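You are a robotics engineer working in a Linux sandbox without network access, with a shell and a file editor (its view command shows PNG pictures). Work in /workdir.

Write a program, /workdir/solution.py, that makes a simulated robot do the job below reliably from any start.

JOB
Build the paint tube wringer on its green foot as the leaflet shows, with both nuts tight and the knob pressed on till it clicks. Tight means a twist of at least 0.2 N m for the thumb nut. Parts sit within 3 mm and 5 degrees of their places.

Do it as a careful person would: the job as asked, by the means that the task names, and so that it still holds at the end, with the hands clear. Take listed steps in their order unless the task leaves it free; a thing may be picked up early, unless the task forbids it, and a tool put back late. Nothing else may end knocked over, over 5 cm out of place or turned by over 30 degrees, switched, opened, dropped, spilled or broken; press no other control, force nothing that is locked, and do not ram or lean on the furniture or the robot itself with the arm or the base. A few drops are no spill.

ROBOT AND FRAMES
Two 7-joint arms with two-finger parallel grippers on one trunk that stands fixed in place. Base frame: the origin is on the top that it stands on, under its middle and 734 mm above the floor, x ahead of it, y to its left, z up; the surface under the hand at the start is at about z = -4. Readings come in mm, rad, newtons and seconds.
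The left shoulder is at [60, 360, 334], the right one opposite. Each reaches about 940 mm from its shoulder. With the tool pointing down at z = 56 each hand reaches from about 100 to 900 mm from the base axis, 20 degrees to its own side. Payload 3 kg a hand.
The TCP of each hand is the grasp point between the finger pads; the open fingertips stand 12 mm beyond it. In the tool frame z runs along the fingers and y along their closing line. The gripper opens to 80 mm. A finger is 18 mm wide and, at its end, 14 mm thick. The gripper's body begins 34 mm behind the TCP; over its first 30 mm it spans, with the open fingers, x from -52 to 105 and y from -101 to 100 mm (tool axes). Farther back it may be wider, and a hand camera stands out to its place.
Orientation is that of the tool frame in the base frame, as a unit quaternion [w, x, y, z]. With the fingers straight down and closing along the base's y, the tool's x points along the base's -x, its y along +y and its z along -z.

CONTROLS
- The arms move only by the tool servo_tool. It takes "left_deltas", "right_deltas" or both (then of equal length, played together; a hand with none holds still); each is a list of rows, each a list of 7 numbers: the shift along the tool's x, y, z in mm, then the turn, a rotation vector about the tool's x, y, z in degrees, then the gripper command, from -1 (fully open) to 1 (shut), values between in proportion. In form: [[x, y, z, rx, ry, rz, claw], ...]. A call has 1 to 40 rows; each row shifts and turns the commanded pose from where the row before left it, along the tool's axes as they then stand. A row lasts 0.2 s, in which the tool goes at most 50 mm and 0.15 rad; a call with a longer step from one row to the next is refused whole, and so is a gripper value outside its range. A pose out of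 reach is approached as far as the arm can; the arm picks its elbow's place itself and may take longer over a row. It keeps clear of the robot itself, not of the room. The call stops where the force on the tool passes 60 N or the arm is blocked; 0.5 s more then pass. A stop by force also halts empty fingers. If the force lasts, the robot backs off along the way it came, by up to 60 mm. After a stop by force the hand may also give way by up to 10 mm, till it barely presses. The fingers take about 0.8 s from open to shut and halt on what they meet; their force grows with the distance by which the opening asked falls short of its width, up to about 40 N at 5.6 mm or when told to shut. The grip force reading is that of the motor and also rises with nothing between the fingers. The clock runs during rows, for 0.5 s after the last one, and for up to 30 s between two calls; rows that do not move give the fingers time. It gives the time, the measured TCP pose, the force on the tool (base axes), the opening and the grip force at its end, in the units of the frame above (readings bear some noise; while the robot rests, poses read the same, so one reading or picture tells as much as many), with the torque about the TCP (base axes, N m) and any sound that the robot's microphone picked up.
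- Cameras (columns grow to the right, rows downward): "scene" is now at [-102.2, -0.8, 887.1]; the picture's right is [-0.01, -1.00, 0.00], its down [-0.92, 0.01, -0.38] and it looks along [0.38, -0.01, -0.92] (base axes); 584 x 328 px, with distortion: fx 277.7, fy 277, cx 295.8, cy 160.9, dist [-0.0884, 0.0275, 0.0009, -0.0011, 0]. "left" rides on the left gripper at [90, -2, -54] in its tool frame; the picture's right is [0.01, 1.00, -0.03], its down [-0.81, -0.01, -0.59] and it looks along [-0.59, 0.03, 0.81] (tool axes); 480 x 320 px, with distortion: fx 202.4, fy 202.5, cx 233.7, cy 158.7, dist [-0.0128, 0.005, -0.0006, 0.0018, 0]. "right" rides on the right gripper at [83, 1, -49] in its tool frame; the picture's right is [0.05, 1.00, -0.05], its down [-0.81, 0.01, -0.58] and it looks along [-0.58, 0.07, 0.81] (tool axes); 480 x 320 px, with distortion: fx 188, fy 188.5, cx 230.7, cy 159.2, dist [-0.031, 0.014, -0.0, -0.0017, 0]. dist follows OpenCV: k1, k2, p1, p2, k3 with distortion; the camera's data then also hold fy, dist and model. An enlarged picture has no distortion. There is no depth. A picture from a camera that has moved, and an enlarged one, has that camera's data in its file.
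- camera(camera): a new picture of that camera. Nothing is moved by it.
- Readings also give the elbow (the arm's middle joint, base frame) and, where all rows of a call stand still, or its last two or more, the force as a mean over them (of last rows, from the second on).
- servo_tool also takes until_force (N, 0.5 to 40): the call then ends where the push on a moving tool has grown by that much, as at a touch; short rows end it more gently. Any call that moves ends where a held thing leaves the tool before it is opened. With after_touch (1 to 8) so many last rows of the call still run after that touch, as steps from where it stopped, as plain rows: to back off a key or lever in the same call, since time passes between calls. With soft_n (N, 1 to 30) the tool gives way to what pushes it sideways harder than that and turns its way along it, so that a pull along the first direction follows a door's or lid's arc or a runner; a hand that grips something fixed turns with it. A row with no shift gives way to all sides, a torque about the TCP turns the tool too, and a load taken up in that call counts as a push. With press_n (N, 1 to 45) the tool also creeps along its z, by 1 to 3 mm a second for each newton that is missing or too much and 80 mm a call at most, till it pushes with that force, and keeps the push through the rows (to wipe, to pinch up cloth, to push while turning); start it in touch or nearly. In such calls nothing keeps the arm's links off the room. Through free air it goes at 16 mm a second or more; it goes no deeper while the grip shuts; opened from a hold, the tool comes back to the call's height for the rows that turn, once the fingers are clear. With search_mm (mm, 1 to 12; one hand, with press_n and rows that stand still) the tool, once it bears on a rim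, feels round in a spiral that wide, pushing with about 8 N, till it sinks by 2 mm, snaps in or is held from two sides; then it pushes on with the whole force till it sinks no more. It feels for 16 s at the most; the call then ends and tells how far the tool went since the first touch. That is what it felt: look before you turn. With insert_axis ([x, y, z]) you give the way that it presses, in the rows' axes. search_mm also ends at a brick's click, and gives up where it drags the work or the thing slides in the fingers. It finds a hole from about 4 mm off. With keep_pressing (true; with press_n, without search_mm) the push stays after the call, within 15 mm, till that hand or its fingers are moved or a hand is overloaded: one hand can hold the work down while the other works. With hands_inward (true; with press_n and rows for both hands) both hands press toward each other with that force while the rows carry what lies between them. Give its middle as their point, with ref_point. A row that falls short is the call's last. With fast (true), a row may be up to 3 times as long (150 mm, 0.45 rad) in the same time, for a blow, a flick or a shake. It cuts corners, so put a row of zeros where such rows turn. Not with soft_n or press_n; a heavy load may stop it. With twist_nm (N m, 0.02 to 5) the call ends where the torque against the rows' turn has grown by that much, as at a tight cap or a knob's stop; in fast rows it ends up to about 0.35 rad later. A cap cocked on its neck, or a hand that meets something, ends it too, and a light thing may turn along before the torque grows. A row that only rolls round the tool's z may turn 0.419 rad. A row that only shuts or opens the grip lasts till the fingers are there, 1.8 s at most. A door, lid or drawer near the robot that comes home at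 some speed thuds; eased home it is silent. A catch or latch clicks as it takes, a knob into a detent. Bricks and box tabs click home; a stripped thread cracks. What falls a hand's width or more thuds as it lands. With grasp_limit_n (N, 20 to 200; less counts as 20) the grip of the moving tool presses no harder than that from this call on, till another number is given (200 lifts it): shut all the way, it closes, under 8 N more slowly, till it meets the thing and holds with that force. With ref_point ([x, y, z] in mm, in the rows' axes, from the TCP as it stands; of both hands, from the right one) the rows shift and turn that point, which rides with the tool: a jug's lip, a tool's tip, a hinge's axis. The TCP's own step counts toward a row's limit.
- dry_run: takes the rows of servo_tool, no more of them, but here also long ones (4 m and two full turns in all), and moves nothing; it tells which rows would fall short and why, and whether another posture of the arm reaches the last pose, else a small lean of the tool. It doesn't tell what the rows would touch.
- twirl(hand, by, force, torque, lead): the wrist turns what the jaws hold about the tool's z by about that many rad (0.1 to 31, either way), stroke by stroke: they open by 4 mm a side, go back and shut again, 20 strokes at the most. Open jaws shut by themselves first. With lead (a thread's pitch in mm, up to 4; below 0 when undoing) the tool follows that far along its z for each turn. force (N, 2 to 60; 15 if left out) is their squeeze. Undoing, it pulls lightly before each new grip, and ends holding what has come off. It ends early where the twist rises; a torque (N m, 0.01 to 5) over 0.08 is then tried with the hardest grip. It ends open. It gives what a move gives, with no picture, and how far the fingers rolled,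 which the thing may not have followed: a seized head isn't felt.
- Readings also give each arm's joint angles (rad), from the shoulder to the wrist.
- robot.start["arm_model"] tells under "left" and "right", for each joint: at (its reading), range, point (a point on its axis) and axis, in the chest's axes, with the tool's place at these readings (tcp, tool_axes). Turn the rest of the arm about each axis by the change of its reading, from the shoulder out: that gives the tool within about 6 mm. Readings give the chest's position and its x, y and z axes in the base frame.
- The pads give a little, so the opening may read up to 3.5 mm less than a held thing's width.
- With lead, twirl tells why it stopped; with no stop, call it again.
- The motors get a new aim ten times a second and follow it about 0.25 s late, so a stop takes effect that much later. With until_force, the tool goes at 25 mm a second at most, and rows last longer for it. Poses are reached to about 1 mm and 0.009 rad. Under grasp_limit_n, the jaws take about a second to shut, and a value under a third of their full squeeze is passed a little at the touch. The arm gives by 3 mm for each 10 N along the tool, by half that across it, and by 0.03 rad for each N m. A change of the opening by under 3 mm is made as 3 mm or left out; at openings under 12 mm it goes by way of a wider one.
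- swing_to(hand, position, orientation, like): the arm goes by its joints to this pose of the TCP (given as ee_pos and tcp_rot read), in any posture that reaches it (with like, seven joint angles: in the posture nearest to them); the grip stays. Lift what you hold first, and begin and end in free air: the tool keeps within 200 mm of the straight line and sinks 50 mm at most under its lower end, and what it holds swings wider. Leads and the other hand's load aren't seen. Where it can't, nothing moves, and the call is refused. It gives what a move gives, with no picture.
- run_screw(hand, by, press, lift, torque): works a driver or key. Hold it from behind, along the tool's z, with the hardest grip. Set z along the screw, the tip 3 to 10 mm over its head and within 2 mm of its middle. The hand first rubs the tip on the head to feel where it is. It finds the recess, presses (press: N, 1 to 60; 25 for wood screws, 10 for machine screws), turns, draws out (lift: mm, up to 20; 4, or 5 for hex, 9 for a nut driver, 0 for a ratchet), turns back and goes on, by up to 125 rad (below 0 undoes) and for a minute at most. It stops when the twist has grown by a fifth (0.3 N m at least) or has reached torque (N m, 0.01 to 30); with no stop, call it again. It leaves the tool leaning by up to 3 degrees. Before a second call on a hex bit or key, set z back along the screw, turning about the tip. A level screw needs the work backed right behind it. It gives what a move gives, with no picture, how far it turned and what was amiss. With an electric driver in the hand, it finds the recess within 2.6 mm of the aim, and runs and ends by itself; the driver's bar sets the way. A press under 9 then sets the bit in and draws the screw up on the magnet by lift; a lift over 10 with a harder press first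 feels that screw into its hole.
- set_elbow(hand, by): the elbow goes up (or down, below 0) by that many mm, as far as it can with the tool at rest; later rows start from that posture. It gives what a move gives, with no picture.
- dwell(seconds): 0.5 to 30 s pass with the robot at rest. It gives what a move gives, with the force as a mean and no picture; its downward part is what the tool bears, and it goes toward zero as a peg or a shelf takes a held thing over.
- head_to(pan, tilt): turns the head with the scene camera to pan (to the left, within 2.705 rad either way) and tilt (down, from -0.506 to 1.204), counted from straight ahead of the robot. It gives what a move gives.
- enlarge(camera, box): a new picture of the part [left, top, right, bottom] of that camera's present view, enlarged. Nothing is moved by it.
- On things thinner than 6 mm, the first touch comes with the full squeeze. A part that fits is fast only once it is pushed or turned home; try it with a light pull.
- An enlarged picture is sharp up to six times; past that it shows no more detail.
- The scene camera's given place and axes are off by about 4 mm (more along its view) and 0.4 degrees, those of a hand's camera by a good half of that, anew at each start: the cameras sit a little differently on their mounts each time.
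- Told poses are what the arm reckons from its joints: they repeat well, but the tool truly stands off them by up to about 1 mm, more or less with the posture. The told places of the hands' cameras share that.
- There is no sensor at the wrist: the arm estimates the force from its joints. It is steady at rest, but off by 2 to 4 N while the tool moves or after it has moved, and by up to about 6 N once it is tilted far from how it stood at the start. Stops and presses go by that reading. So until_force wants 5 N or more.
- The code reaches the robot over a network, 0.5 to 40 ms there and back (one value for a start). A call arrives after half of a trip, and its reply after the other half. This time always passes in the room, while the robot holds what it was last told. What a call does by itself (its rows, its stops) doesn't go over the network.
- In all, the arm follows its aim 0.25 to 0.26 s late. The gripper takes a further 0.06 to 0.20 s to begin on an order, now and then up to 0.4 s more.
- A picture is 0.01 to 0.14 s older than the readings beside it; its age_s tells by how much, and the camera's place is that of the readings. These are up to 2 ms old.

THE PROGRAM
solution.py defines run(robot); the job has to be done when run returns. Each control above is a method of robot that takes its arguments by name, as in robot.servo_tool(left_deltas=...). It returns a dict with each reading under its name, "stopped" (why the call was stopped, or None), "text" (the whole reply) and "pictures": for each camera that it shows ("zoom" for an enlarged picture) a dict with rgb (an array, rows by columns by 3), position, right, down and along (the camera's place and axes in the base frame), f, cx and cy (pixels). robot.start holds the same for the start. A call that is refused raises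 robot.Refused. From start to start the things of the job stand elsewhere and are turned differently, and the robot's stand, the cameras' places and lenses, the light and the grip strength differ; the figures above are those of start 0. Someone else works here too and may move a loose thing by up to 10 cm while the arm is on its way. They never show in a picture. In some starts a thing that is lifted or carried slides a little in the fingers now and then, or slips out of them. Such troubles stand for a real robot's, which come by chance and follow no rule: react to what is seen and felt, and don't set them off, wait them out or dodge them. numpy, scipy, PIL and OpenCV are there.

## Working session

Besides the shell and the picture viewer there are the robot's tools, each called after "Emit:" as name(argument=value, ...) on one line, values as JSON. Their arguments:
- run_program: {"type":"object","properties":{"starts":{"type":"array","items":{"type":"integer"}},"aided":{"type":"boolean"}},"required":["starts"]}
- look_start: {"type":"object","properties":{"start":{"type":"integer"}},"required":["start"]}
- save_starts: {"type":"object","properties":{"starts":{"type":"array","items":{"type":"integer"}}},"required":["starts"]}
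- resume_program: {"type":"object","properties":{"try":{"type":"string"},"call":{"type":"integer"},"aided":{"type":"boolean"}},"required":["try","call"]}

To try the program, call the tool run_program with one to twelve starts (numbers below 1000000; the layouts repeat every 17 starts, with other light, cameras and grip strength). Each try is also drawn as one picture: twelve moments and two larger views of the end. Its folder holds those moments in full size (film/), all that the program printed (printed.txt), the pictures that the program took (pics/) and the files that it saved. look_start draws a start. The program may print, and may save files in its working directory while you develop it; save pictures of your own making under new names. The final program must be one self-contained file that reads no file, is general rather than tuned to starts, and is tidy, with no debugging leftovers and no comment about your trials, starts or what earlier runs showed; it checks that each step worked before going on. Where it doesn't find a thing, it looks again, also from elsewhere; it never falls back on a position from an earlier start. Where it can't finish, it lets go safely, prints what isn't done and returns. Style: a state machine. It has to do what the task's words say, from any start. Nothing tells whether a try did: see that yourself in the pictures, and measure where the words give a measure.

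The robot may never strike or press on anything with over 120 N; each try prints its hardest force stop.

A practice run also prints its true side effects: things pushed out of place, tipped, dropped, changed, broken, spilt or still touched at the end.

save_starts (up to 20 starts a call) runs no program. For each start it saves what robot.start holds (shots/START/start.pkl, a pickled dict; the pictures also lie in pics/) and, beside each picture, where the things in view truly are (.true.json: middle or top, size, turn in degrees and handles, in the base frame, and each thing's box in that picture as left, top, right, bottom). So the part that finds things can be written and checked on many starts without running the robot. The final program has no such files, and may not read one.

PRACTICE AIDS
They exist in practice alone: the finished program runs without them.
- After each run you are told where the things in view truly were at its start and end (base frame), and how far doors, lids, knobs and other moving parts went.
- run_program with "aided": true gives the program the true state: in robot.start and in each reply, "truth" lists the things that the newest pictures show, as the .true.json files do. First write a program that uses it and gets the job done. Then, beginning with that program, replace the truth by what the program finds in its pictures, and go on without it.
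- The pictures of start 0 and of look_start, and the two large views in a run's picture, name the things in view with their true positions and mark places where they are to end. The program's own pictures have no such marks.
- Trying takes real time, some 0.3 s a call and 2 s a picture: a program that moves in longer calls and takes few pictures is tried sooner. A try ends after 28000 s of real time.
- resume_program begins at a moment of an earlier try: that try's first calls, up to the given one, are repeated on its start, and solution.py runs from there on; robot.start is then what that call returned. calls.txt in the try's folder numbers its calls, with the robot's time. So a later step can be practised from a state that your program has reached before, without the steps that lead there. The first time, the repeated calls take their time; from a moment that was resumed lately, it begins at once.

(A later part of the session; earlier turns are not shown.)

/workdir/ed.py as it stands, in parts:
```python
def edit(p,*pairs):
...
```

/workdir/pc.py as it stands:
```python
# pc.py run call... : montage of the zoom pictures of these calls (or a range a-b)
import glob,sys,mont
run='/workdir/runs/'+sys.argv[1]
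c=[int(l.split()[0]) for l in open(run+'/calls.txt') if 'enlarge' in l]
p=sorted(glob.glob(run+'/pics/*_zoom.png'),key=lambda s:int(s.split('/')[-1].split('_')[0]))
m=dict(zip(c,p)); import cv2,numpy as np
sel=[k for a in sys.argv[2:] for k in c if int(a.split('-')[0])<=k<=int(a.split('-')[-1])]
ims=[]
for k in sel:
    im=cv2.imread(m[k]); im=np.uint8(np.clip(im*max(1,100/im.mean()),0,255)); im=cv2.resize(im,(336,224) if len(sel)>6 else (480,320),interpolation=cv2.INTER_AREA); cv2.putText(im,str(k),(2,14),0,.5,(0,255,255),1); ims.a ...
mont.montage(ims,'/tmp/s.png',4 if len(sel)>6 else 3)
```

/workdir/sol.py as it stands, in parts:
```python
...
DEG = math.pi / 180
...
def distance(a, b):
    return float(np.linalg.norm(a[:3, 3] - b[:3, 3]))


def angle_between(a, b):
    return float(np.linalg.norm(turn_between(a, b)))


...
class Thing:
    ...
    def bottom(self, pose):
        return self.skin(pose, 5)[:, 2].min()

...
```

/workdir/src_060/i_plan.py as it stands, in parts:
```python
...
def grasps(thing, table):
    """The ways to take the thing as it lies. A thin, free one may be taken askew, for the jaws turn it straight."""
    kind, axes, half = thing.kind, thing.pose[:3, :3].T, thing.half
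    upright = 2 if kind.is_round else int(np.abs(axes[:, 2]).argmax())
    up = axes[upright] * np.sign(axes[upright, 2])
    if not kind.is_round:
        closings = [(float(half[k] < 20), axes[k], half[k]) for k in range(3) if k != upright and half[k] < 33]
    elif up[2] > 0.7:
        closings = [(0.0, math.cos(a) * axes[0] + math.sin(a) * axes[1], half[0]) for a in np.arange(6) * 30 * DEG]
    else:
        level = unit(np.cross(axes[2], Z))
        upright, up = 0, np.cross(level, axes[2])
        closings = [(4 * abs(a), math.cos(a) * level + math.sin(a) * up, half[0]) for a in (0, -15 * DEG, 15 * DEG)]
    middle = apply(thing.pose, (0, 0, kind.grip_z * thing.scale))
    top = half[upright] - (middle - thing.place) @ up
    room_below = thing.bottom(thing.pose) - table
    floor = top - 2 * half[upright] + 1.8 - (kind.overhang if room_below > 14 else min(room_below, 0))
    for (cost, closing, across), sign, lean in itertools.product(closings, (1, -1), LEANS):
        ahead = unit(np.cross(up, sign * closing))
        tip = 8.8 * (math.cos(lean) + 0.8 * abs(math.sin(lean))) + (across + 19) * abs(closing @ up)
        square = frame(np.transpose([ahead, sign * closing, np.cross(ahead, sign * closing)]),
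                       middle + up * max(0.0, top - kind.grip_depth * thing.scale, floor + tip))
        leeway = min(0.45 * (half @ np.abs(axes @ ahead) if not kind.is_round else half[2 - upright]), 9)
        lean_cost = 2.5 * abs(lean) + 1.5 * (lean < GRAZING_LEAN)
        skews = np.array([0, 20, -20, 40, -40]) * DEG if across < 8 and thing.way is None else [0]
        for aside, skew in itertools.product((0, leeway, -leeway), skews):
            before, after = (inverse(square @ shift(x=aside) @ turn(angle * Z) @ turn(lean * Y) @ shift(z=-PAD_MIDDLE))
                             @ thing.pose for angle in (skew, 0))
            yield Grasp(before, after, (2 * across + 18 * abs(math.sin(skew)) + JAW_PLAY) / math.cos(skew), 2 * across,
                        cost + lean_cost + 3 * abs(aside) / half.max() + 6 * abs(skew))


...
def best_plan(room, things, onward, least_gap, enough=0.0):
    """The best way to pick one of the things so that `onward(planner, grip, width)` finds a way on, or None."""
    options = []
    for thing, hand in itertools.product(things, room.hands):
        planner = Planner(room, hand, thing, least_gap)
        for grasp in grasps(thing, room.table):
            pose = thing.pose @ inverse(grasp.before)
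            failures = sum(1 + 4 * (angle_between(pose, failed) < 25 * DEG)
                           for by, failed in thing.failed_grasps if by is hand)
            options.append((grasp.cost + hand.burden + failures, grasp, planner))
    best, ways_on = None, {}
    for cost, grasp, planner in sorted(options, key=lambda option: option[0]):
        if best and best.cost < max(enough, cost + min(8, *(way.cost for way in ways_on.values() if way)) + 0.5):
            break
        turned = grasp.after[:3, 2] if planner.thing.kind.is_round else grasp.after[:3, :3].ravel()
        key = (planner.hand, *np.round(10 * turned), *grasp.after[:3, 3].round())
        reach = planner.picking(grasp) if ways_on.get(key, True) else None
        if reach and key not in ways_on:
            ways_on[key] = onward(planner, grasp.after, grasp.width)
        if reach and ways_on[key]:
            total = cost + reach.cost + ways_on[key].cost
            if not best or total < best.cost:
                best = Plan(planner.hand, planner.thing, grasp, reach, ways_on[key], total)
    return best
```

Emit:
run_program(starts=[389840,258505,219437,577261,203714,912721,343797,784418,789268,468773,374585,24050])

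```text
start 389840: the program ran to its end; ended at 1007 s after 487 calls; force stops 0; side effects: none; picture: runs/061_start389840/film.png
truly, at the start (base frame, mm): brass saddle middle [160.0, 145.0, 8.0], turned 17.0 degrees; brass saddle middle [427.0, 22.0, 8.0], turned -58.0 degrees; spacer block middle [233.0, 282.0, 8.0], turned 38.0 degrees; spacer block middle [136.0, -202.0, 8.0], turned -113.0 degrees; top block middle [281.0, 229.0, 2.0], turned -88.0 degrees; top block middle [206.0, 108.0, 2.0], turned 16.0 degrees; drive roller middle [351.0, 392.0, 15.0], turned 158.0 degrees; top roller middle [415.0, 380.0, 15.0], turned 158.0 degrees; bridge plate middle [388.0, -160.0, 13.0], turned -118.0 degrees; thumb nut middle [164.0, 27.0, -1.0], turned 99.0 degrees; thumb nut middle [548.0, -244.0, -1.0], turned 100.0 degrees; winding knob middle [317.0, -238.0, 21.0], turned 152.0 degrees; leaflet middle [601.0, 141.0, 130.0], turned -88.0 degrees; roller board middle [385.0, 392.0, -3.0], turned -112.0 degrees; head rail middle [364.0, 691.0, -2.0], turned 2.0 degrees; bridge board middle [347.0, -176.0, 0.0], turned -118.0 degrees
truly, at the end (base frame, mm): brass saddle middle [315.0, 184.0, 21.0], turned -88.0 degrees; brass saddle middle [320.0, 73.0, 21.0], turned -88.0 degrees; spacer block middle [315.0, 184.0, 53.0], turned 92.0 degrees; top block middle [315.0, 185.0, 80.0], turned -88.0 degrees; drive roller middle [318.0, 117.0, 36.0], turned -177.0 degrees; top roller middle [317.0, 129.0, 68.0], turned -178.0 degrees; bridge plate middle [317.0, 129.0, 95.0], turned -87.0 degrees; thumb nut middle [299.0, 184.0, 106.0], turned 118.0 degrees; thumb nut middle [335.0, 74.0, 106.0], turned -125.0 degrees; winding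 knob middle [321.0, 43.0, 36.0], turned 3.0 degrees
Hitch: the spacer block needs another grasp.
Hitch: the top block has moved.
Hitch: the top block is not where it was.
The wringer is built.

start 258505: the program ran to its end; ended at 961 s after 507 calls; force stops 0; side effects: none; picture: runs/061_start258505/film.png
truly, at the start (base frame, mm): brass saddle middle [276.0, -212.0, 10.0], turned 147.0 degrees; brass saddle middle [147.0, -75.0, 10.0], turned -119.0 degrees; spacer block middle [429.0, -281.0, 10.0], turned -110.0 degrees; top block middle [520.0, -482.0, 4.0], turned 13.0 degrees; top block middle [184.0, -32.0, 4.0], turned 106.0 degrees; drive roller middle [397.0, -143.0, 17.0], turned 37.0 degrees; top roller middle [455.0, -146.0, 17.0], turned 165.0 degrees; bridge plate middle [432.0, -499.0, 15.0], turned 98.0 degrees; thumb nut middle [533.0, -705.0, 1.0], turned 159.0 degrees; thumb nut middle [338.0, -460.0, 9.0], turned 98.0 degrees; winding knob middle [342.0, -594.0, 23.0], turned 160.0 degrees; leaflet middle [628.0, -259.0, 118.0], turned -85.0 degrees; bridge board middle [370.0, -522.0, 2.0], turned -110.0 degrees; roller board middle [428.0, -139.0, 0.0], turned -105.0 degrees
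truly, at the end (base frame, mm): brass saddle middle [349.0, -378.0, 22.0], turned -86.0 degrees; brass saddle middle [341.0, -269.0, 22.0], turned -86.0 degrees; spacer block middle [341.0, -268.0, 54.0], turned 94.0 degrees; spacer block middle [348.0, -378.0, 54.0], turned 94.0 degrees; top block middle [341.0, -268.0, 81.0], turned -86.0 degrees; drive roller middle [346.0, -335.0, 38.0], turned -176.0 degrees; top roller middle [344.0, -323.0, 70.0], turned -176.0 degrees; bridge plate middle [344.0, -323.0, 95.0], turned -86.0 degrees; thumb nut middle [364.0, -377.0, 107.0], turned 54.0 degrees; thumb nut middle [325.0, -270.0, 107.0], turned -7.0 degrees; winding knob middle [351.0, -408.0, 38.0], turned 4.0 degrees; easel base middle [292.0, 656.0, 11.0], turned -86.0 degrees
Hitch: the spacer block slipped out of the fingers.
Hitch: the top block has moved.
Hitch: the top block is not where it was.
The wringer is built.

start 219437: the program ran to its end; ended at 1147 s after 609 calls; force stops 0; side effects: none; picture: runs/061_start219437/film.png
truly, at the start (base frame, mm): brass saddle middle [236.0, 290.0, 14.0], turned 143.0 degrees; brass saddle middle [405.0, -61.0, 14.0], turned 96.0 degrees; spacer block middle [389.0, 49.0, 14.0], turned 150.0 degrees; spacer block middle [221.0, -177.0, 14.0], turned -134.0 degrees; top block middle [219.0, 72.0, 9.0], turned -74.0 degrees; top block middle [138.0, -149.0, 9.0], turned -63.0 degrees; drive roller middle [360.0, 169.0, 20.0], turned -155.0 degrees; top roller middle [407.0, 205.0, 20.0], turned 25.0 degrees; bridge plate middle [473.0, -306.0, 22.0], turned -137.0 degrees; thumb nut middle [215.0, -293.0, 6.0], turned 154.0 degrees; winding knob middle [428.0, -416.0, 28.0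], turned -166.0 degrees; leaflet middle [595.0, -51.0, 125.0], turned -84.0 degrees; bridge board middle [422.0, -352.0, 8.0], turned -85.0 degrees; roller board middle [381.0, 192.0, 3.0], turned -65.0 degrees
truly, at the end (base frame, mm): brass saddle middle [319.0, -135.0, 27.0], turned -84.0 degrees; spacer block middle [318.0, -135.0, 59.0], turned -84.0 degrees; top block middle [318.0, -135.0, 85.0], turned -84.0 degrees; drive roller middle [314.0, -92.0, 43.0], turned -174.0 degrees; top roller middle [313.0, -81.0, 74.0], turned -174.0 degrees; bridge plate middle [313.0, -81.0, 100.0], turned -84.0 degrees; thumb nut middle [291.0, -27.0, 112.0], turned 36.0 degrees; thumb nut middle [335.0, -133.0, 112.0], turned 1.0 degrees; winding knob middle [322.0, -166.0, 43.0], turned 6.0 degrees; clamp bar middle [354.0, 673.0, 12.0], turned -53.0 degrees; ledge middle [238.0, 661.0, 14.0], turned -84.0 degrees
Hitch: the spacer block slipped out of the fingers.
Hitch: the thumb nut slipped out of the fingers.
Hitch: the thumb nut needs another grasp.
The wringer is built.

start 577261: the program ran to its end; ended at 971 s after 442 calls; force stops 0; side effects: none; picture: runs/061_start577261/film.png
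truly, at the start (base frame, mm): brass saddle middle [223.0, 143.0, 8.0], turned 134.0 degrees; brass saddle middle [446.0, 106.0, 8.0], turned 174.0 degrees; spacer block middle [408.0, 178.0, 8.0], turned 101.0 degrees; spacer block middle [297.0, 285.0, 8.0], turned -180.0 degrees; top block middle [164.0, 64.0, 3.0], turned 3.0 degrees; top block middle [333.0, -213.0, 10.0], turned -66.0 degrees; drive roller middle [425.0, 314.0, 14.0], turned 5.0 degrees; top roller middle [489.0, 332.0, 14.0], turned 5.0 degrees; bridge plate middle [430.0, -152.0, 14.0], turned -145.0 degrees; thumb nut middle [281.0, -356.0, 0.0], turned -85.0 degrees; thumb nut middle [168.0, -127.0, 0.0], turned 107.0 degrees; winding knob middle [362.0, -244.0, 21.0], turned 71.0 degrees; leaflet middle [635.0, 49.0, 122.0], turned -94.0 degrees; bridge board middle [374.0, -190.0, 1.0], turned -97.0 degrees; roller board middle [457.0, 329.0, -2.0], turned -85.0 degrees
truly, at the end (base frame, mm): brass saddle middle [350.0, 27.0, 20.0], turned -95.0 degrees; spacer block middle [351.0, 27.0, 51.0], turned -95.0 degrees; spacer block middle [360.0, 132.0, 51.0], turned 85.0 degrees; drive roller middle [354.0, 69.0, 35.0], turned 175.0 degrees; top roller middle [355.0, 80.0, 66.0], turned 175.0 degrees; bridge plate middle [355.0, 81.0, 91.0], turned -95.0 degrees; thumb nut middle [344.0, 134.0, 102.0], turned 45.0 degrees; thumb nut middle [366.0, 26.0, 102.0], turned 138.0 degrees; winding knob middle [347.0, -2.0, 35.0], turned -5.0 degrees; steel cup middle [285.0, 632.0, 8.0], turned -67.0 degrees
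The wringer is built.

start 203714: the program ran to its end; ended at 982 s after 495 calls; force stops 0; side effects: none; picture: runs/061_start203714/film.png
truly, at the start (base frame, mm): brass saddle middle [276.0, -212.0, 10.0], turned 147.0 degrees; brass saddle middle [147.0, -75.0, 10.0], turned -119.0 degrees; spacer block middle [429.0, -281.0, 10.0], turned -110.0 degrees; top block middle [520.0, -482.0, 4.0], turned 13.0 degrees; top block middle [184.0, -32.0, 4.0], turned 106.0 degrees; drive roller middle [397.0, -143.0, 17.0], turned 37.0 degrees; top roller middle [455.0, -146.0, 17.0], turned 165.0 degrees; bridge plate middle [432.0, -499.0, 15.0], turned 98.0 degrees; thumb nut middle [533.0, -705.0, 1.0], turned 159.0 degrees; thumb nut middle [338.0, -460.0, 9.0], turned 98.0 degrees; winding knob middle [342.0, -594.0, 23.0], turned 160.0 degrees; bridge board middle [370.0, -522.0, 2.0], turned -110.0 degrees; leaflet middle [628.0, -259.0, 118.0], turned -85.0 degrees; roller board middle [428.0, -139.0, 0.0], turned -105.0 degrees
truly, at the end (base frame, mm): brass saddle middle [349.0, -377.0, 22.0], turned 94.0 degrees; brass saddle middle [341.0, -268.0, 22.0], turned -86.0 degrees; spacer block middle [341.0, -268.0, 54.0], turned -86.0 degrees; spacer block middle [349.0, -377.0, 54.0], turned 94.0 degrees; top block middle [349.0, -378.0, 81.0], turned 94.0 degrees; top block middle [340.0, -268.0, 81.0], turned 94.0 degrees; drive roller middle [346.0, -335.0, 38.0], turned -176.0 degrees; top roller middle [345.0, -323.0, 70.0], turned -176.0 degrees; bridge plate middle [345.0, -323.0, 95.0], turned -86.0 degrees; thumb nut middle [325.0, -270.0, 107.0], turned -2.0 degrees; winding knob middle [351.0, -408.0,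 38.0], turned 4.0 degrees; easel base middle [292.0, 656.0, 11.0], turned -86.0 degrees
Hitch: the brass saddle has to be taken anew.
The wringer is built.

start 912721: the program ran to its end; ended at 1438 s after 729 calls; force stops 0; side effects: none; picture: runs/061_start912721/film.png
truly, at the start (base frame, mm): brass saddle middle [146.0, 22.0, 12.0], turned 86.0 degrees; brass saddle middle [110.0, 130.0, 12.0], turned 143.0 degrees; spacer block middle [468.0, 67.0, 12.0], turned -144.0 degrees; spacer block middle [231.0, -141.0, 12.0], turned -138.0 degrees; top block middle [425.0, -70.0, 7.0], turned -57.0 degrees; top block middle [160.0, -214.0, 7.0], turned 116.0 degrees; drive roller middle [296.0, 177.0, 18.0], turned 149.0 degrees; top roller middle [353.0, 157.0, 18.0], turned -31.0 degrees; bridge plate middle [339.0, -304.0, 19.0], turned 118.0 degrees; thumb nut middle [328.0, -122.0, 5.0], turned -97.0 degrees; thumb nut middle [519.0, -353.0, 5.0], turned 43.0 degrees; winding knob middle [333.0, -400.0, 25.0], turned -157.0 degrees; leaflet middle [613.0, -17.0, 129.0], turned -94.0 degrees; roller board middle [327.0, 172.0, 3.0], turned -121.0 degrees
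truly, at the end (base frame, mm): brass saddle middle [327.0, -47.0, 23.0], turned 87.0 degrees; spacer block middle [327.0, -47.0, 51.0], turned -94.0 degrees; top block middle [327.0, -47.0, 75.0], turned 86.0 degrees; drive roller middle [329.0, -9.0, 37.0], turned 176.0 degrees; top roller middle [330.0, 1.0, 65.0], turned -4.0 degrees; bridge plate middle [329.0, 1.0, 88.0], turned -94.0 degrees; thumb nut middle [341.0, -48.0, 98.0], turned 94.0 degrees; thumb nut middle [319.0, 50.0, 98.0], turned -124.0 degrees; winding knob middle [325.0, -74.0, 37.0], turned -4.0 degrees; steel cup middle [341.0, 536.0, 13.0], turned -147.0 degrees; steel cup middle [350.0, 611.0, 13.0], turned -150.0 degrees
Hitch: the brass saddle slipped out of the fingers.
Hitch: the top block slipped out of the fingers.
Hitch: the top block is not where it was.
Hitch: the bridge plate slipped out of the fingers.
Hitch: the bridge plate needs another grasp.
Hitch: the fingers did not come round the bridge plate.
Hitch: the bridge plate needs another grasp.
Hitch: the fingers did not come round the bridge plate.
Hitch: the fingers did not come round the bridge plate.
Hitch: the fingers did not come round the bridge plate.
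Hitch: the fingers did not come round the bridge plate.
Hitch: the arm did not go the planned way.
Hitch: the fingers did not come round the bridge plate.
Hitch: the fingers did not come round the bridge plate.
Hitch: the fingers did not come round the bridge plate.
Hitch: the fingers did not come round the bridge plate.
Hitch: the fingers did not come round the bridge plate.
Hitch: the fingers did not come round the bridge plate.
Hitch: the fingers did not come round the bridge plate.
The wringer is built.

start 343797: the program ran to its end; ended at 908 s after 443 calls; force stops 0; side effects: none; picture: runs/061_start343797/film.png
truly, at the start (base frame, mm): brass saddle middle [156.0, 205.0, 6.0], turned -63.0 degrees; brass saddle middle [254.0, 38.0, 6.0], turned -141.0 degrees; spacer block middle [226.0, -77.0, 6.0], turned -94.0 degrees; spacer block middle [471.0, -164.0, 6.0], turned -122.0 degrees; top block middle [262.0, 343.0, 1.0], turned -76.0 degrees; top block middle [230.0, -441.0, 1.0], turned -159.0 degrees; drive roller middle [368.0, 191.0, 12.0], turned -175.0 degrees; top roller middle [428.0, 207.0, 12.0], turned -175.0 degrees; bridge plate middle [389.0, -250.0, 12.0], turned -105.0 degrees; thumb nut middle [365.0, -457.0, -2.0], turned -16.0 degrees; thumb nut middle [139.0, -82.0, -2.0], turned -87.0 degrees; winding knob middle [336.0, -345.0, 19.0], turned -15.0 degrees; leaflet middle [614.0, -41.0, 127.0], turned -85.0 degrees; bridge board middle [354.0, -277.0, 0.0], turned -105.0 degrees; roller board middle [397.0, 204.0, -3.0], turned -85.0 degrees
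truly, at the end (base frame, mm): spacer block middle [335.0, -115.0, 47.0], turned -85.0 degrees; spacer block middle [327.0, -13.0, 47.0], turned 95.0 degrees; top block middle [335.0, -115.0, 72.0], turned 95.0 degrees; drive roller middle [332.0, -75.0, 32.0], turned -175.0 degrees; top roller middle [331.0, -64.0, 61.0], turned 5.0 degrees; bridge plate middle [331.0, -64.0, 85.0], turned -85.0 degrees; thumb nut middle [350.0, -113.0, 96.0], turned 178.0 degrees; thumb nut middle [312.0, -15.0, 96.0], turned -90.0 degrees; winding knob middle [338.0, -143.0, 32.0], turned -175.0 degrees
The wringer is built.

start 784418: the program ran to its end; ended at 915 s after 457 calls; force stops 0; side effects: none; picture: runs/061_start784418/film.png
truly, at the start (base frame, mm): brass saddle middle [241.0, 164.0, 7.0], turned -147.0 degrees; brass saddle middle [225.0, 88.0, 7.0], turned 126.0 degrees; spacer block middle [427.0, 467.0, 7.0], turned -85.0 degrees; spacer block middle [366.0, -4.0, 7.0], turned 156.0 degrees; top block middle [526.0, 342.0, 2.0], turned 139.0 degrees; top block middle [243.0, 16.0, 2.0], turned 103.0 degrees; drive roller middle [384.0, 271.0, 14.0], turned 170.0 degrees; top roller middle [445.0, 272.0, 14.0], turned 170.0 degrees; bridge plate middle [387.0, -120.0, 14.0], turned -69.0 degrees; thumb nut middle [103.0, -207.0, -1.0], turned 143.0 degrees; thumb nut middle [302.0, -318.0, -1.0], turned 13.0 degrees; winding knob middle [417.0, -236.0, 21.0], turned -166.0 degrees; leaflet middle [629.0, 42.0, 125.0], turned -97.0 degrees; roller board middle [415.0, 278.0, -2.0], turned -100.0 degrees; bridge board middle [390.0, -153.0, 1.0], turned -72.0 degrees; head rail middle [485.0, 599.0, -2.0], turned -34.0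 degrees
truly, at the end (base frame, mm): spacer block middle [340.0, 42.0, 49.0], turned 83.0 degrees; top block middle [340.0, 42.0, 74.0], turned 83.0 degrees; drive roller middle [345.0, 82.0, 34.0], turned 173.0 degrees; top roller middle [346.0, 94.0, 64.0], turned 173.0 degrees; bridge plate middle [346.0, 93.0, 88.0], turned -97.0 degrees; thumb nut middle [338.0, 147.0, 99.0], turned -177.0 degrees; thumb nut middle [355.0, 41.0, 99.0], turned -75.0 degrees; winding knob middle [337.0, 14.0, 34.0], turned -7.0 degrees; steel cup middle [321.0, 664.0, 7.0], turned -111.0 degrees
Hitch: the right brass saddle could not be lined up.
Hitch: the brass saddle needs another grasp.
The wringer is built.

start 789268: the program ran to its end; ended at 1132 s after 515 calls; force stops 0; side effects: none; picture: runs/061_start789268/film.png
truly, at the start (base frame, mm): brass saddle middle [223.0, 143.0, 8.0], turned 134.0 degrees; brass saddle middle [446.0, 106.0, 8.0], turned 174.0 degrees; spacer block middle [408.0, 179.0, 8.0], turned 101.0 degrees; spacer block middle [297.0, 285.0, 8.0], turned -180.0 degrees; top block middle [164.0, 64.0, 3.0], turned 3.0 degrees; top block middle [333.0, -213.0, 10.0], turned -66.0 degrees; drive roller middle [425.0, 315.0, 14.0], turned 5.0 degrees; top roller middle [489.0, 333.0, 14.0], turned 5.0 degrees; bridge plate middle [431.0, -151.0, 14.0], turned -145.0 degrees; thumb nut middle [281.0, -356.0, 0.0], turned -85.0 degrees; thumb nut middle [168.0, -127.0, 0.0], turned 107.0 degrees; winding knob middle [362.0, -244.0, 21.0], turned 71.0 degrees; roller board middle [457.0, 329.0, -2.0], turned -85.0 degrees; head rail middle [526.0, 620.0, -2.0], turned 26.0 degrees; leaflet middle [635.0, 49.0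, 122.0], turned -94.0 degrees; steel cup middle [368.0, 692.0, 8.0], turned -55.0 degrees
truly, at the end (base frame, mm): brass saddle middle [360.0, 133.0, 20.0], turned 85.0 degrees; brass saddle middle [350.0, 27.0, 20.0], turned -95.0 degrees; spacer block middle [350.0, 28.0, 51.0], turned 85.0 degrees; drive roller middle [354.0, 69.0, 35.0], turned 175.0 degrees; top roller middle [356.0, 80.0, 66.0], turned 175.0 degrees; bridge plate middle [355.0, 80.0, 91.0], turned -95.0 degrees; thumb nut middle [344.0, 134.0, 102.0], turned -11.0 degrees; thumb nut middle [366.0, 26.0, 102.0], turned -152.0 degrees; winding knob middle [348.0, -2.0, 35.0], turned 175.0 degrees; steel cup middle [285.0, 632.0, 8.0], turned -67.0 degrees
Hitch: the thumb nut slipped out of the fingers.
The wringer is built.

start 468773: the program ran to its end; ended at 938 s after 436 calls; force stops 0; side effects: none; picture: runs/061_start468773/film.png
truly, at the start (base frame, mm): brass saddle middle [372.0, -318.0, 12.0], turned 88.0 degrees; brass saddle middle [134.0, 179.0, 12.0], turned -26.0 degrees; spacer block middle [406.0, 198.0, 12.0], turned -127.0 degrees; spacer block middle [238.0, -260.0, 12.0], turned -159.0 degrees; top block middle [421.0, 109.0, 7.0], turned 61.0 degrees; top block middle [285.0, 272.0, 7.0], turned 108.0 degrees; drive roller middle [349.0, 326.0, 19.0], turned 3.0 degrees; top roller middle [413.0, 342.0, 19.0], turned 3.0 degrees; bridge plate middle [480.0, -97.0, 20.0], turned -109.0 degrees; thumb nut middle [375.0, -17.0, 4.0], turned -42.0 degrees; thumb nut middle [463.0, 50.0, 4.0], turned -64.0 degrees; winding knob middle [482.0, -221.0, 26.0], turned -162.0 degrees; leaflet middle [605.0, 130.0, 125.0], turned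 -83.0 degrees; bridge board middle [459.0, -154.0, 6.0], turned -72.0 degrees; roller board middle [381.0, 340.0, 2.0], turned -87.0 degrees
truly, at the end (base frame, mm): spacer block middle [342.0, 35.0, 56.0], turned -84.0 degrees; top block middle [332.0, 141.0, 82.0], turned 96.0 degrees; drive roller middle [338.0, 76.0, 40.0], turned -175.0 degrees; top roller middle [336.0, 89.0, 71.0], turned 6.0 degrees; bridge plate middle [337.0, 88.0, 96.0], turned -84.0 degrees; thumb nut middle [316.0, 140.0, 108.0], turned -130.0 degrees; thumb nut middle [358.0, 36.0, 108.0], turned -49.0 degrees; winding knob middle [345.0, 5.0, 40.0], turned 5.0 degrees
Hitch: the brass saddle needs another grasp.
The wringer is built.

start 374585: the program ran to its end; ended at 850 s after 449 calls; force stops 0; side effects: none; picture: runs/061_start374585/film.png
truly, at the start (base frame, mm): brass saddle middle [405.0, -308.0, 10.0], turned -122.0 degrees; spacer block middle [194.0, 43.0, 10.0], turned 35.0 degrees; spacer block middle [534.0, -469.0, 10.0], turned 168.0 degrees; top block middle [258.0, -102.0, 4.0], turned -123.0 degrees; drive roller middle [358.0, 33.0, 16.0], turned -172.0 degrees; top roller middle [414.0, 52.0, 16.0], turned -172.0 degrees; bridge plate middle [455.0, -451.0, 16.0], turned -80.0 degrees; thumb nut middle [198.0, -91.0, 1.0], turned 90.0 degrees; thumb nut middle [333.0, -341.0, 1.0], turned 112.0 degrees; winding knob middle [446.0, -567.0, 24.0], turned 10.0 degrees; leaflet middle [614.0, -153.0, 119.0], turned -87.0 degrees; bridge board middle [434.0, -493.0, 3.0], turned -80.0 degrees; roller board middle [385.0, 48.0, -1.0], turned -82.0 degrees
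truly, at the end (base frame, mm): brass saddle middle [343.0, -254.0, 23.0], turned -84.0 degrees; brass saddle middle [331.0, -143.0, 23.0], turned 96.0 degrees; spacer block middle [343.0, -253.0, 55.0], turned -84.0 degrees; spacer block middle [331.0, -143.0, 55.0], turned -84.0 degrees; top block middle [343.0, -254.0, 82.0], turned -84.0 degrees; drive roller middle [339.0, -210.0, 38.0], turned -174.0 degrees; top roller middle [337.0, -198.0, 71.0], turned -174.0 degrees; bridge plate middle [337.0, -198.0, 97.0], turned 96.0 degrees; thumb nut middle [359.0, -251.0, 109.0], turned -41.0 degrees; thumb nut middle [315.0, -145.0, 109.0], turned -122.0 degrees; winding knob middle [347.0, -284.0, 38.0], turned 6.0 degrees; clamp bar middle [352.0, 553.0, 9.0], turned -84.0 degrees; ledge middle [257.0, 543.0, 10.0], turned -84.0 degrees; clamp rest middle [360.0, 554.0, 0.0], turned -84.0 degrees
The wringer is built.

start 24050: the program ran to its end; ended at 906 s after 451 calls; force stops 0; side effects: none; picture: runs/061_start24050/film.png
truly, at the start (base frame, mm): brass saddle middle [212.0, -73.0, 10.0], turned 101.0 degrees; brass saddle middle [97.0, -122.0, 10.0], turned -167.0 degrees; spacer block middle [63.0, 151.0, 10.0], turned -39.0 degrees; spacer block middle [228.0, -350.0, 10.0], turned -48.0 degrees; top block middle [415.0, 120.0, 5.0], turned -117.0 degrees; top block middle [156.0, -163.0, 5.0], turned 23.0 degrees; drive roller middle [449.0, -269.0, 17.0], turned 23.0 degrees; top roller middle [398.0, -304.0, 17.0], turned -157.0 degrees; bridge plate middle [288.0, 165.0, 17.0], turned 97.0 degrees; thumb nut middle [347.0, -325.0, 2.0], turned -36.0 degrees; thumb nut middle [471.0, -38.0, 2.0], turned -133.0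 degrees; winding knob middle [302.0, 256.0, 23.0], turned 4.0 degrees; leaflet middle [611.0, 11.0, 122.0], turned -85.0 degrees; roller board middle [426.0, -291.0, 1.0], turned 113.0 degrees
truly, at the end (base frame, mm): top block middle [351.0, -92.0, 74.0], turned -84.0 degrees; drive roller middle [347.0, -53.0, 35.0], turned -174.0 degrees; top roller middle [346.0, -42.0, 64.0], turned -174.0 degrees; bridge plate middle [347.0, -43.0, 87.0], turned 96.0 degrees; thumb nut middle [366.0, -90.0, 98.0], turned -34.0 degrees; thumb nut middle [327.0, 5.0, 98.0], turned -154.0 degrees; winding knob middle [354.0, -119.0, 35.0], turned 6.0 degrees; ledge middle [290.0, 686.0, 11.0], turned -68.0 degrees
The wringer is built.
```

```bash
cd /workdir; cmp solution.py final_060.py && echo same; sed -n 400,640p runs/061_start912721/calls.txt | awk '{printf "%s:%s ", $1, substr($4,1,2)} END{print ""}' | fold -w 220; cat ends.py | head -20; python3 - 061 < ends.py; cp /tmp/s.png /tmp/ends061.png
```

```text
same
400:se 401:dw 402:sw 403:sw 404:sw 405:sw 406:sw 407:se 408:en 409:en 410:en 411:en 412:dw 413:sw 414:sw 415:sw 416:sw 417:sw 418:sw 419:se 420:en 421:en 422:en 423:en 424:se 425:en 426:se 427:se 428:dw 429:sw 430:sw 431
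:sw 432:sw 433:sw 434:sw 435:se 436:en 437:en 438:en 439:en 440:se 441:en 442:se 443:se 444:dw 445:sw 446:sw 447:sw 448:sw 449:sw 450:se 451:en 452:en 453:en 454:se 455:en 456:se 457:se 458:dw 459:sw 460:sw 461:se 462:en
 463:en 464:en 465:en 466:en 467:se 468:en 469:se 470:se 471:dw 472:sw 473:sw 474:sw 475:sw 476:sw 477:sw 478:dw 479:sw 480:sw 481:sw 482:sw 483:sw 484:se 485:en 486:en 487:en 488:se 489:en 490:se 491:se 492:dw 493:sw 49
4:sw 495:sw 496:sw 497:sw 498:se 499:en 500:en 501:en 502:se 503:en 504:se 505:se 506:dw 507:sw 508:sw 509:sw 510:sw 511:sw 512:sw 513:se 514:en 515:en 516:en 517:en 518:se 519:en 520:se 521:se 522:dw 523:sw 524:sw 525:s
e 526:en 527:en 528:se 529:en 530:se 531:se 532:dw 533:sw 534:sw 535:sw 536:sw 537:sw 538:se 539:en 540:en 541:en 542:en 543:se 544:en 545:se 546:se 547:dw 548:sw 549:sw 550:se 551:en 552:en 553:en 554:se 555:en 556:se 5
57:se 558:dw 559:sw 560:sw 561:sw 562:sw 563:sw 564:se 565:en 566:en 567:en 568:se 569:en 570:se 571:se 572:dw 573:sw 574:sw 575:sw 576:sw 577:sw 578:se 579:en 580:en 581:en 582:se 583:en 584:se 585:se 586:se 587:se 588:
en 589:sw 590:sw 591:dw 592:en 593:en 594:en 595:se 596:se 597:en 598:se 599:se 600:en 601:en 602:en 603:sw 604:sw 605:se 606:en 607:en 608:se 609:en 610:se 611:se 612:se 613:se 614:en 615:sw 616:sw 617:dw 618:en 619:en 
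620:en 621:se 622:se 623:se 624:se 625:en 626:se 627:se 628:sw 629:se 630:en 631:en 632:se 633:tw 634:se 635:se 636:tw 637:se 638:se 639:tw 640:se 
import glob,sys,mont,cv2,numpy as np
ims=[]
for run in sorted(glob.glob('/workdir/runs/%s_start*'%sys.argv[1])):
    p=sorted(glob.glob(run+'/pics/*_zoom.png'),key=lambda s:int(s.split('/')[-1].split('_')[0]))
    im=cv2.imread(p[-3]); im=np.uint8(np.clip(255*(im*max(1,90/im.mean())/255)**0.75,0,255)); cv2.putText(im,run.split('start')[-1],(2,18),0,.7,(0,255,255),2); ims.append(im)
mont.montage(ims,'/tmp/s.png',3)
```

View /tmp/ends061.png

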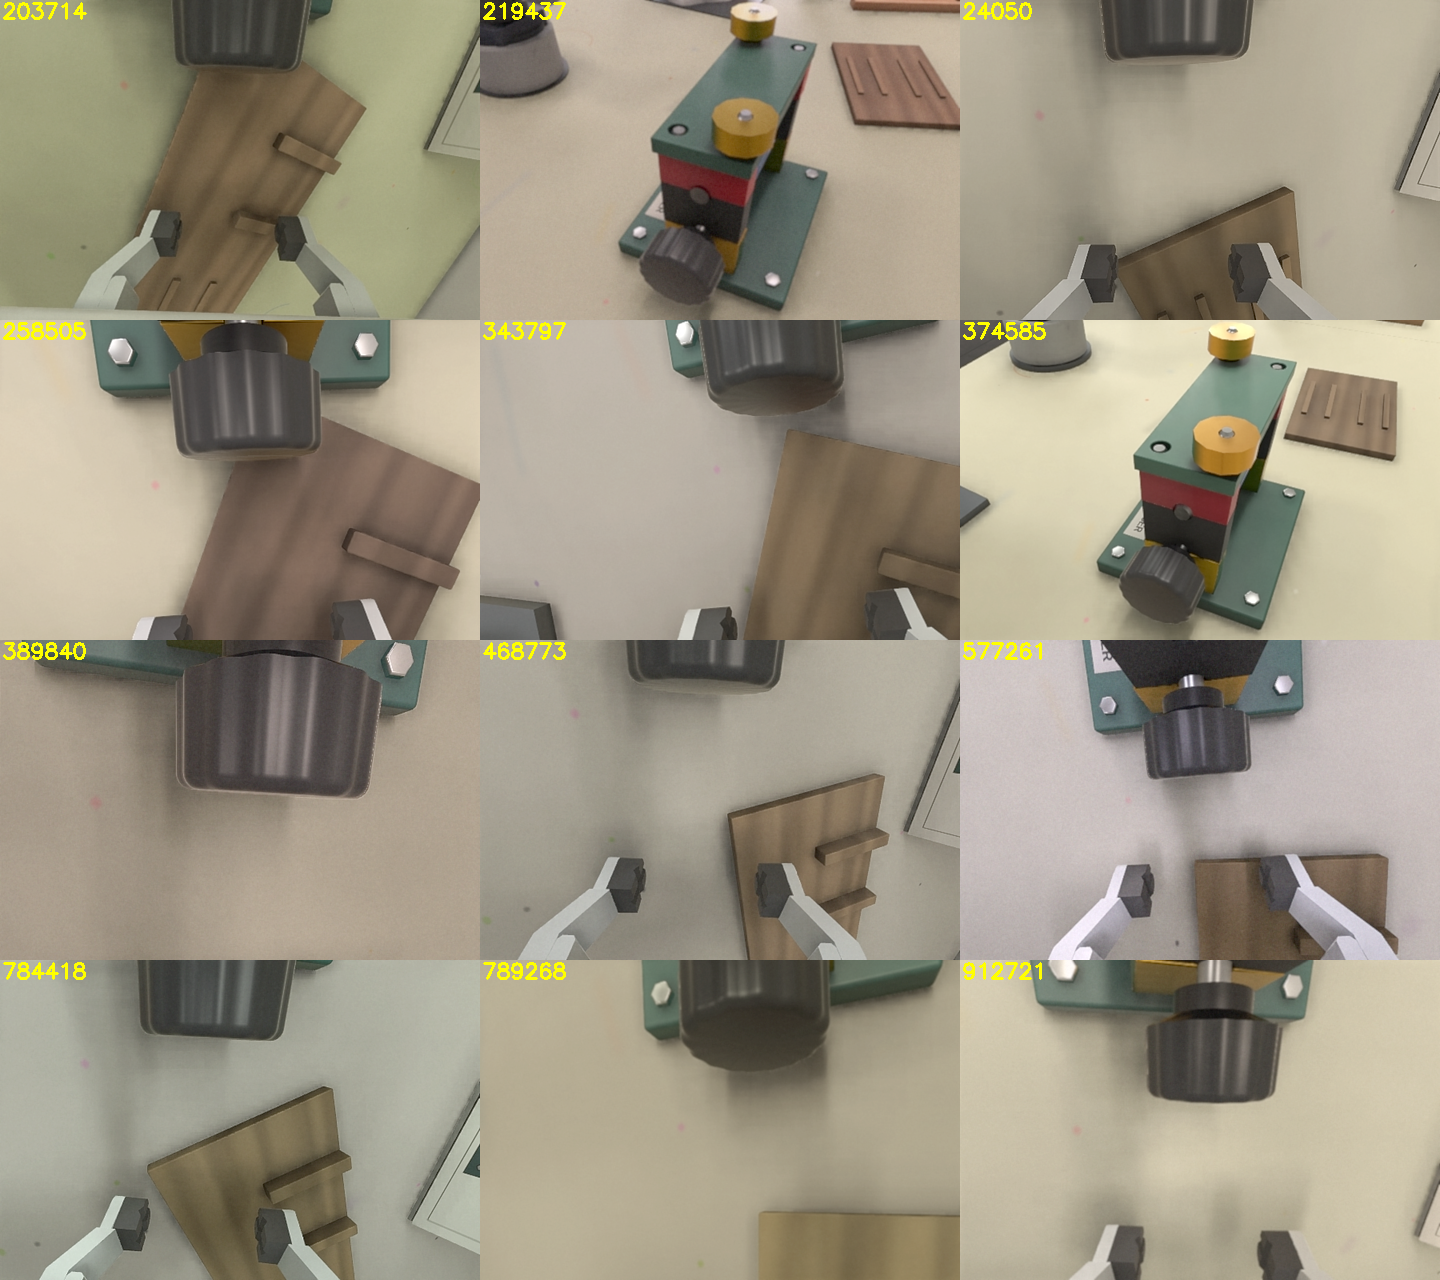

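```bash
cd /workdir; python3 - 061_start912721 423 425 439 441 455 468 489 503 529 555 569 583 < pc.py; sed -n 364,402p runs/061_start912721/calls.txt | awk '{printf "%s:%s:%s ", $1, $2, substr($4,1,2)} END{print ""}' | fold -w 220; for c in 425 441 455 468 489 503 519 529 544 555 569 583; do awk -v c=$c '$1==c{t=$2} $1==c+1{printf "%.1f ", $2-t}' runs/061_start912721/calls.txt; done
```

```text
364:466.4:se 365:467.1:se 366:468.6:se 367:468.6:en 368:477.5:sw 369:478.5:dw 370:480.0:se 371:482.2:sw 372:483.6:sw 373:486.3:sw 374:486.3:en 375:486.5:en 376:486.6:en 377:487.2:en 378:487.4:en 379:488.1:en 380:488.8:en
 381:491.4:sw 382:492.9:sw 383:494.0:se 384:494.0:en 385:494.3:en 386:494.7:en 387:496.0:dw 388:498.5:sw 389:499.9:sw 390:502.7:sw 391:504.1:sw 392:505.4:sw 393:507.5:se 394:507.5:en 395:507.8:en 396:508.2:en 397:509.6:s
e 398:509.6:en 399:511.5:se 400:513.0:se 401:514.0:dw 402:515.8:sw 
1.9 1.7 1.9 1.9 1.9 1.7 1.9 2.0 1.8 1.7 1.9 1.6 
```

View /tmp/s.png

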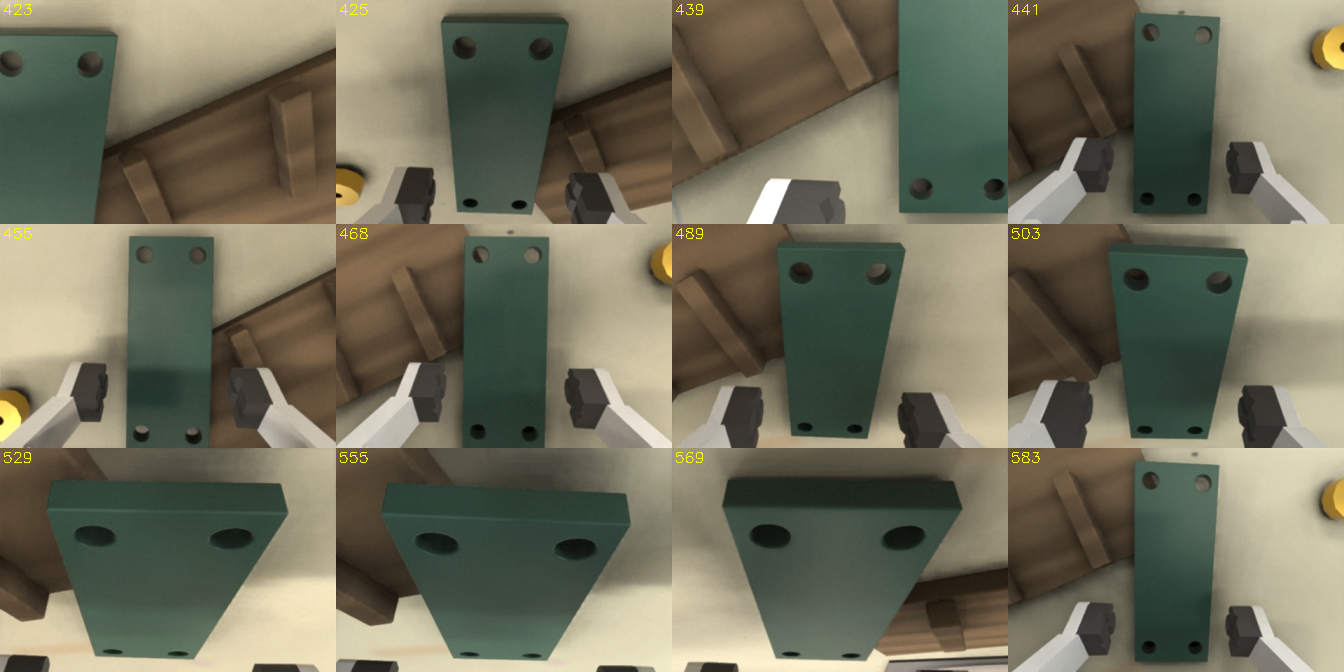

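```bash
cd /workdir; python3 - <<'EOF'
from ed import edit
edit('i_plan.py',
 ('''    """The ways to take the thing as it lies. A thin, free one may be taken askew, for the jaws turn it straight."""
''','''    """The ways to take the thing as it lies.

    A thin, free one may be taken askew, for the jaws turn it straight. A long one may be taken nearer to an end,
    once other grasps have failed.
    """
'''),
 ('''        leeway = min(0.45 * (half @ np.abs(axes @ ahead) if not kind.is_round else half[2 - upright]), 9)
''','''        leeway = 0.45 * (half @ np.abs(axes @ ahead) if not kind.is_round else half[2 - upright])
        asides = [0, min(leeway, 9), -min(leeway, 9)] + [leeway, -leeway] * (leeway > 15 and has_failed)
'''),
 ('''    room_below = thing.bottom(thing.pose) - table
''','''    room_below, has_failed = thing.bottom(thing.pose) - table, len(thing.failed_grasps) > 1
'''),
 ("itertools.product((0, leeway, -leeway), skews)", "itertools.product(asides, skews)"),
 ("1 + 4 * (angle_between(pose, failed) < 25 * DEG)", "1 + 4 * (angle_between(pose, failed) < 25 * DEG and distance(pose, failed) < 22)"))
EOF
grep -n "failed_grasps" src/*.py | cut -c1-170; python3 build.py
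```

```text
src/g_room.py:14:        self.failed_grasps = []     # hand and pose
src/i_plan.py:76:    room_below, has_failed = thing.bottom(thing.pose) - table, len(thing.failed_grasps) > 1
src/i_plan.py:384:                           for by, failed in thing.failed_grasps if by is hand)
src/k_job.py:218:        self.failed, thing.failed_grasps, thing.way = None, [], None
src/k_job.py:225:        self.thing.failed_grasps.append((hand, plan.reach.pose))
src/k_job.py:239:                thing.failed_grasps.pop()
src/k_job.py:295:        thing.failed_grasps = []
src/k_job.py:424:        self.thing.way, self.thing.failed_grasps = self.room.way(self.seat), []
```

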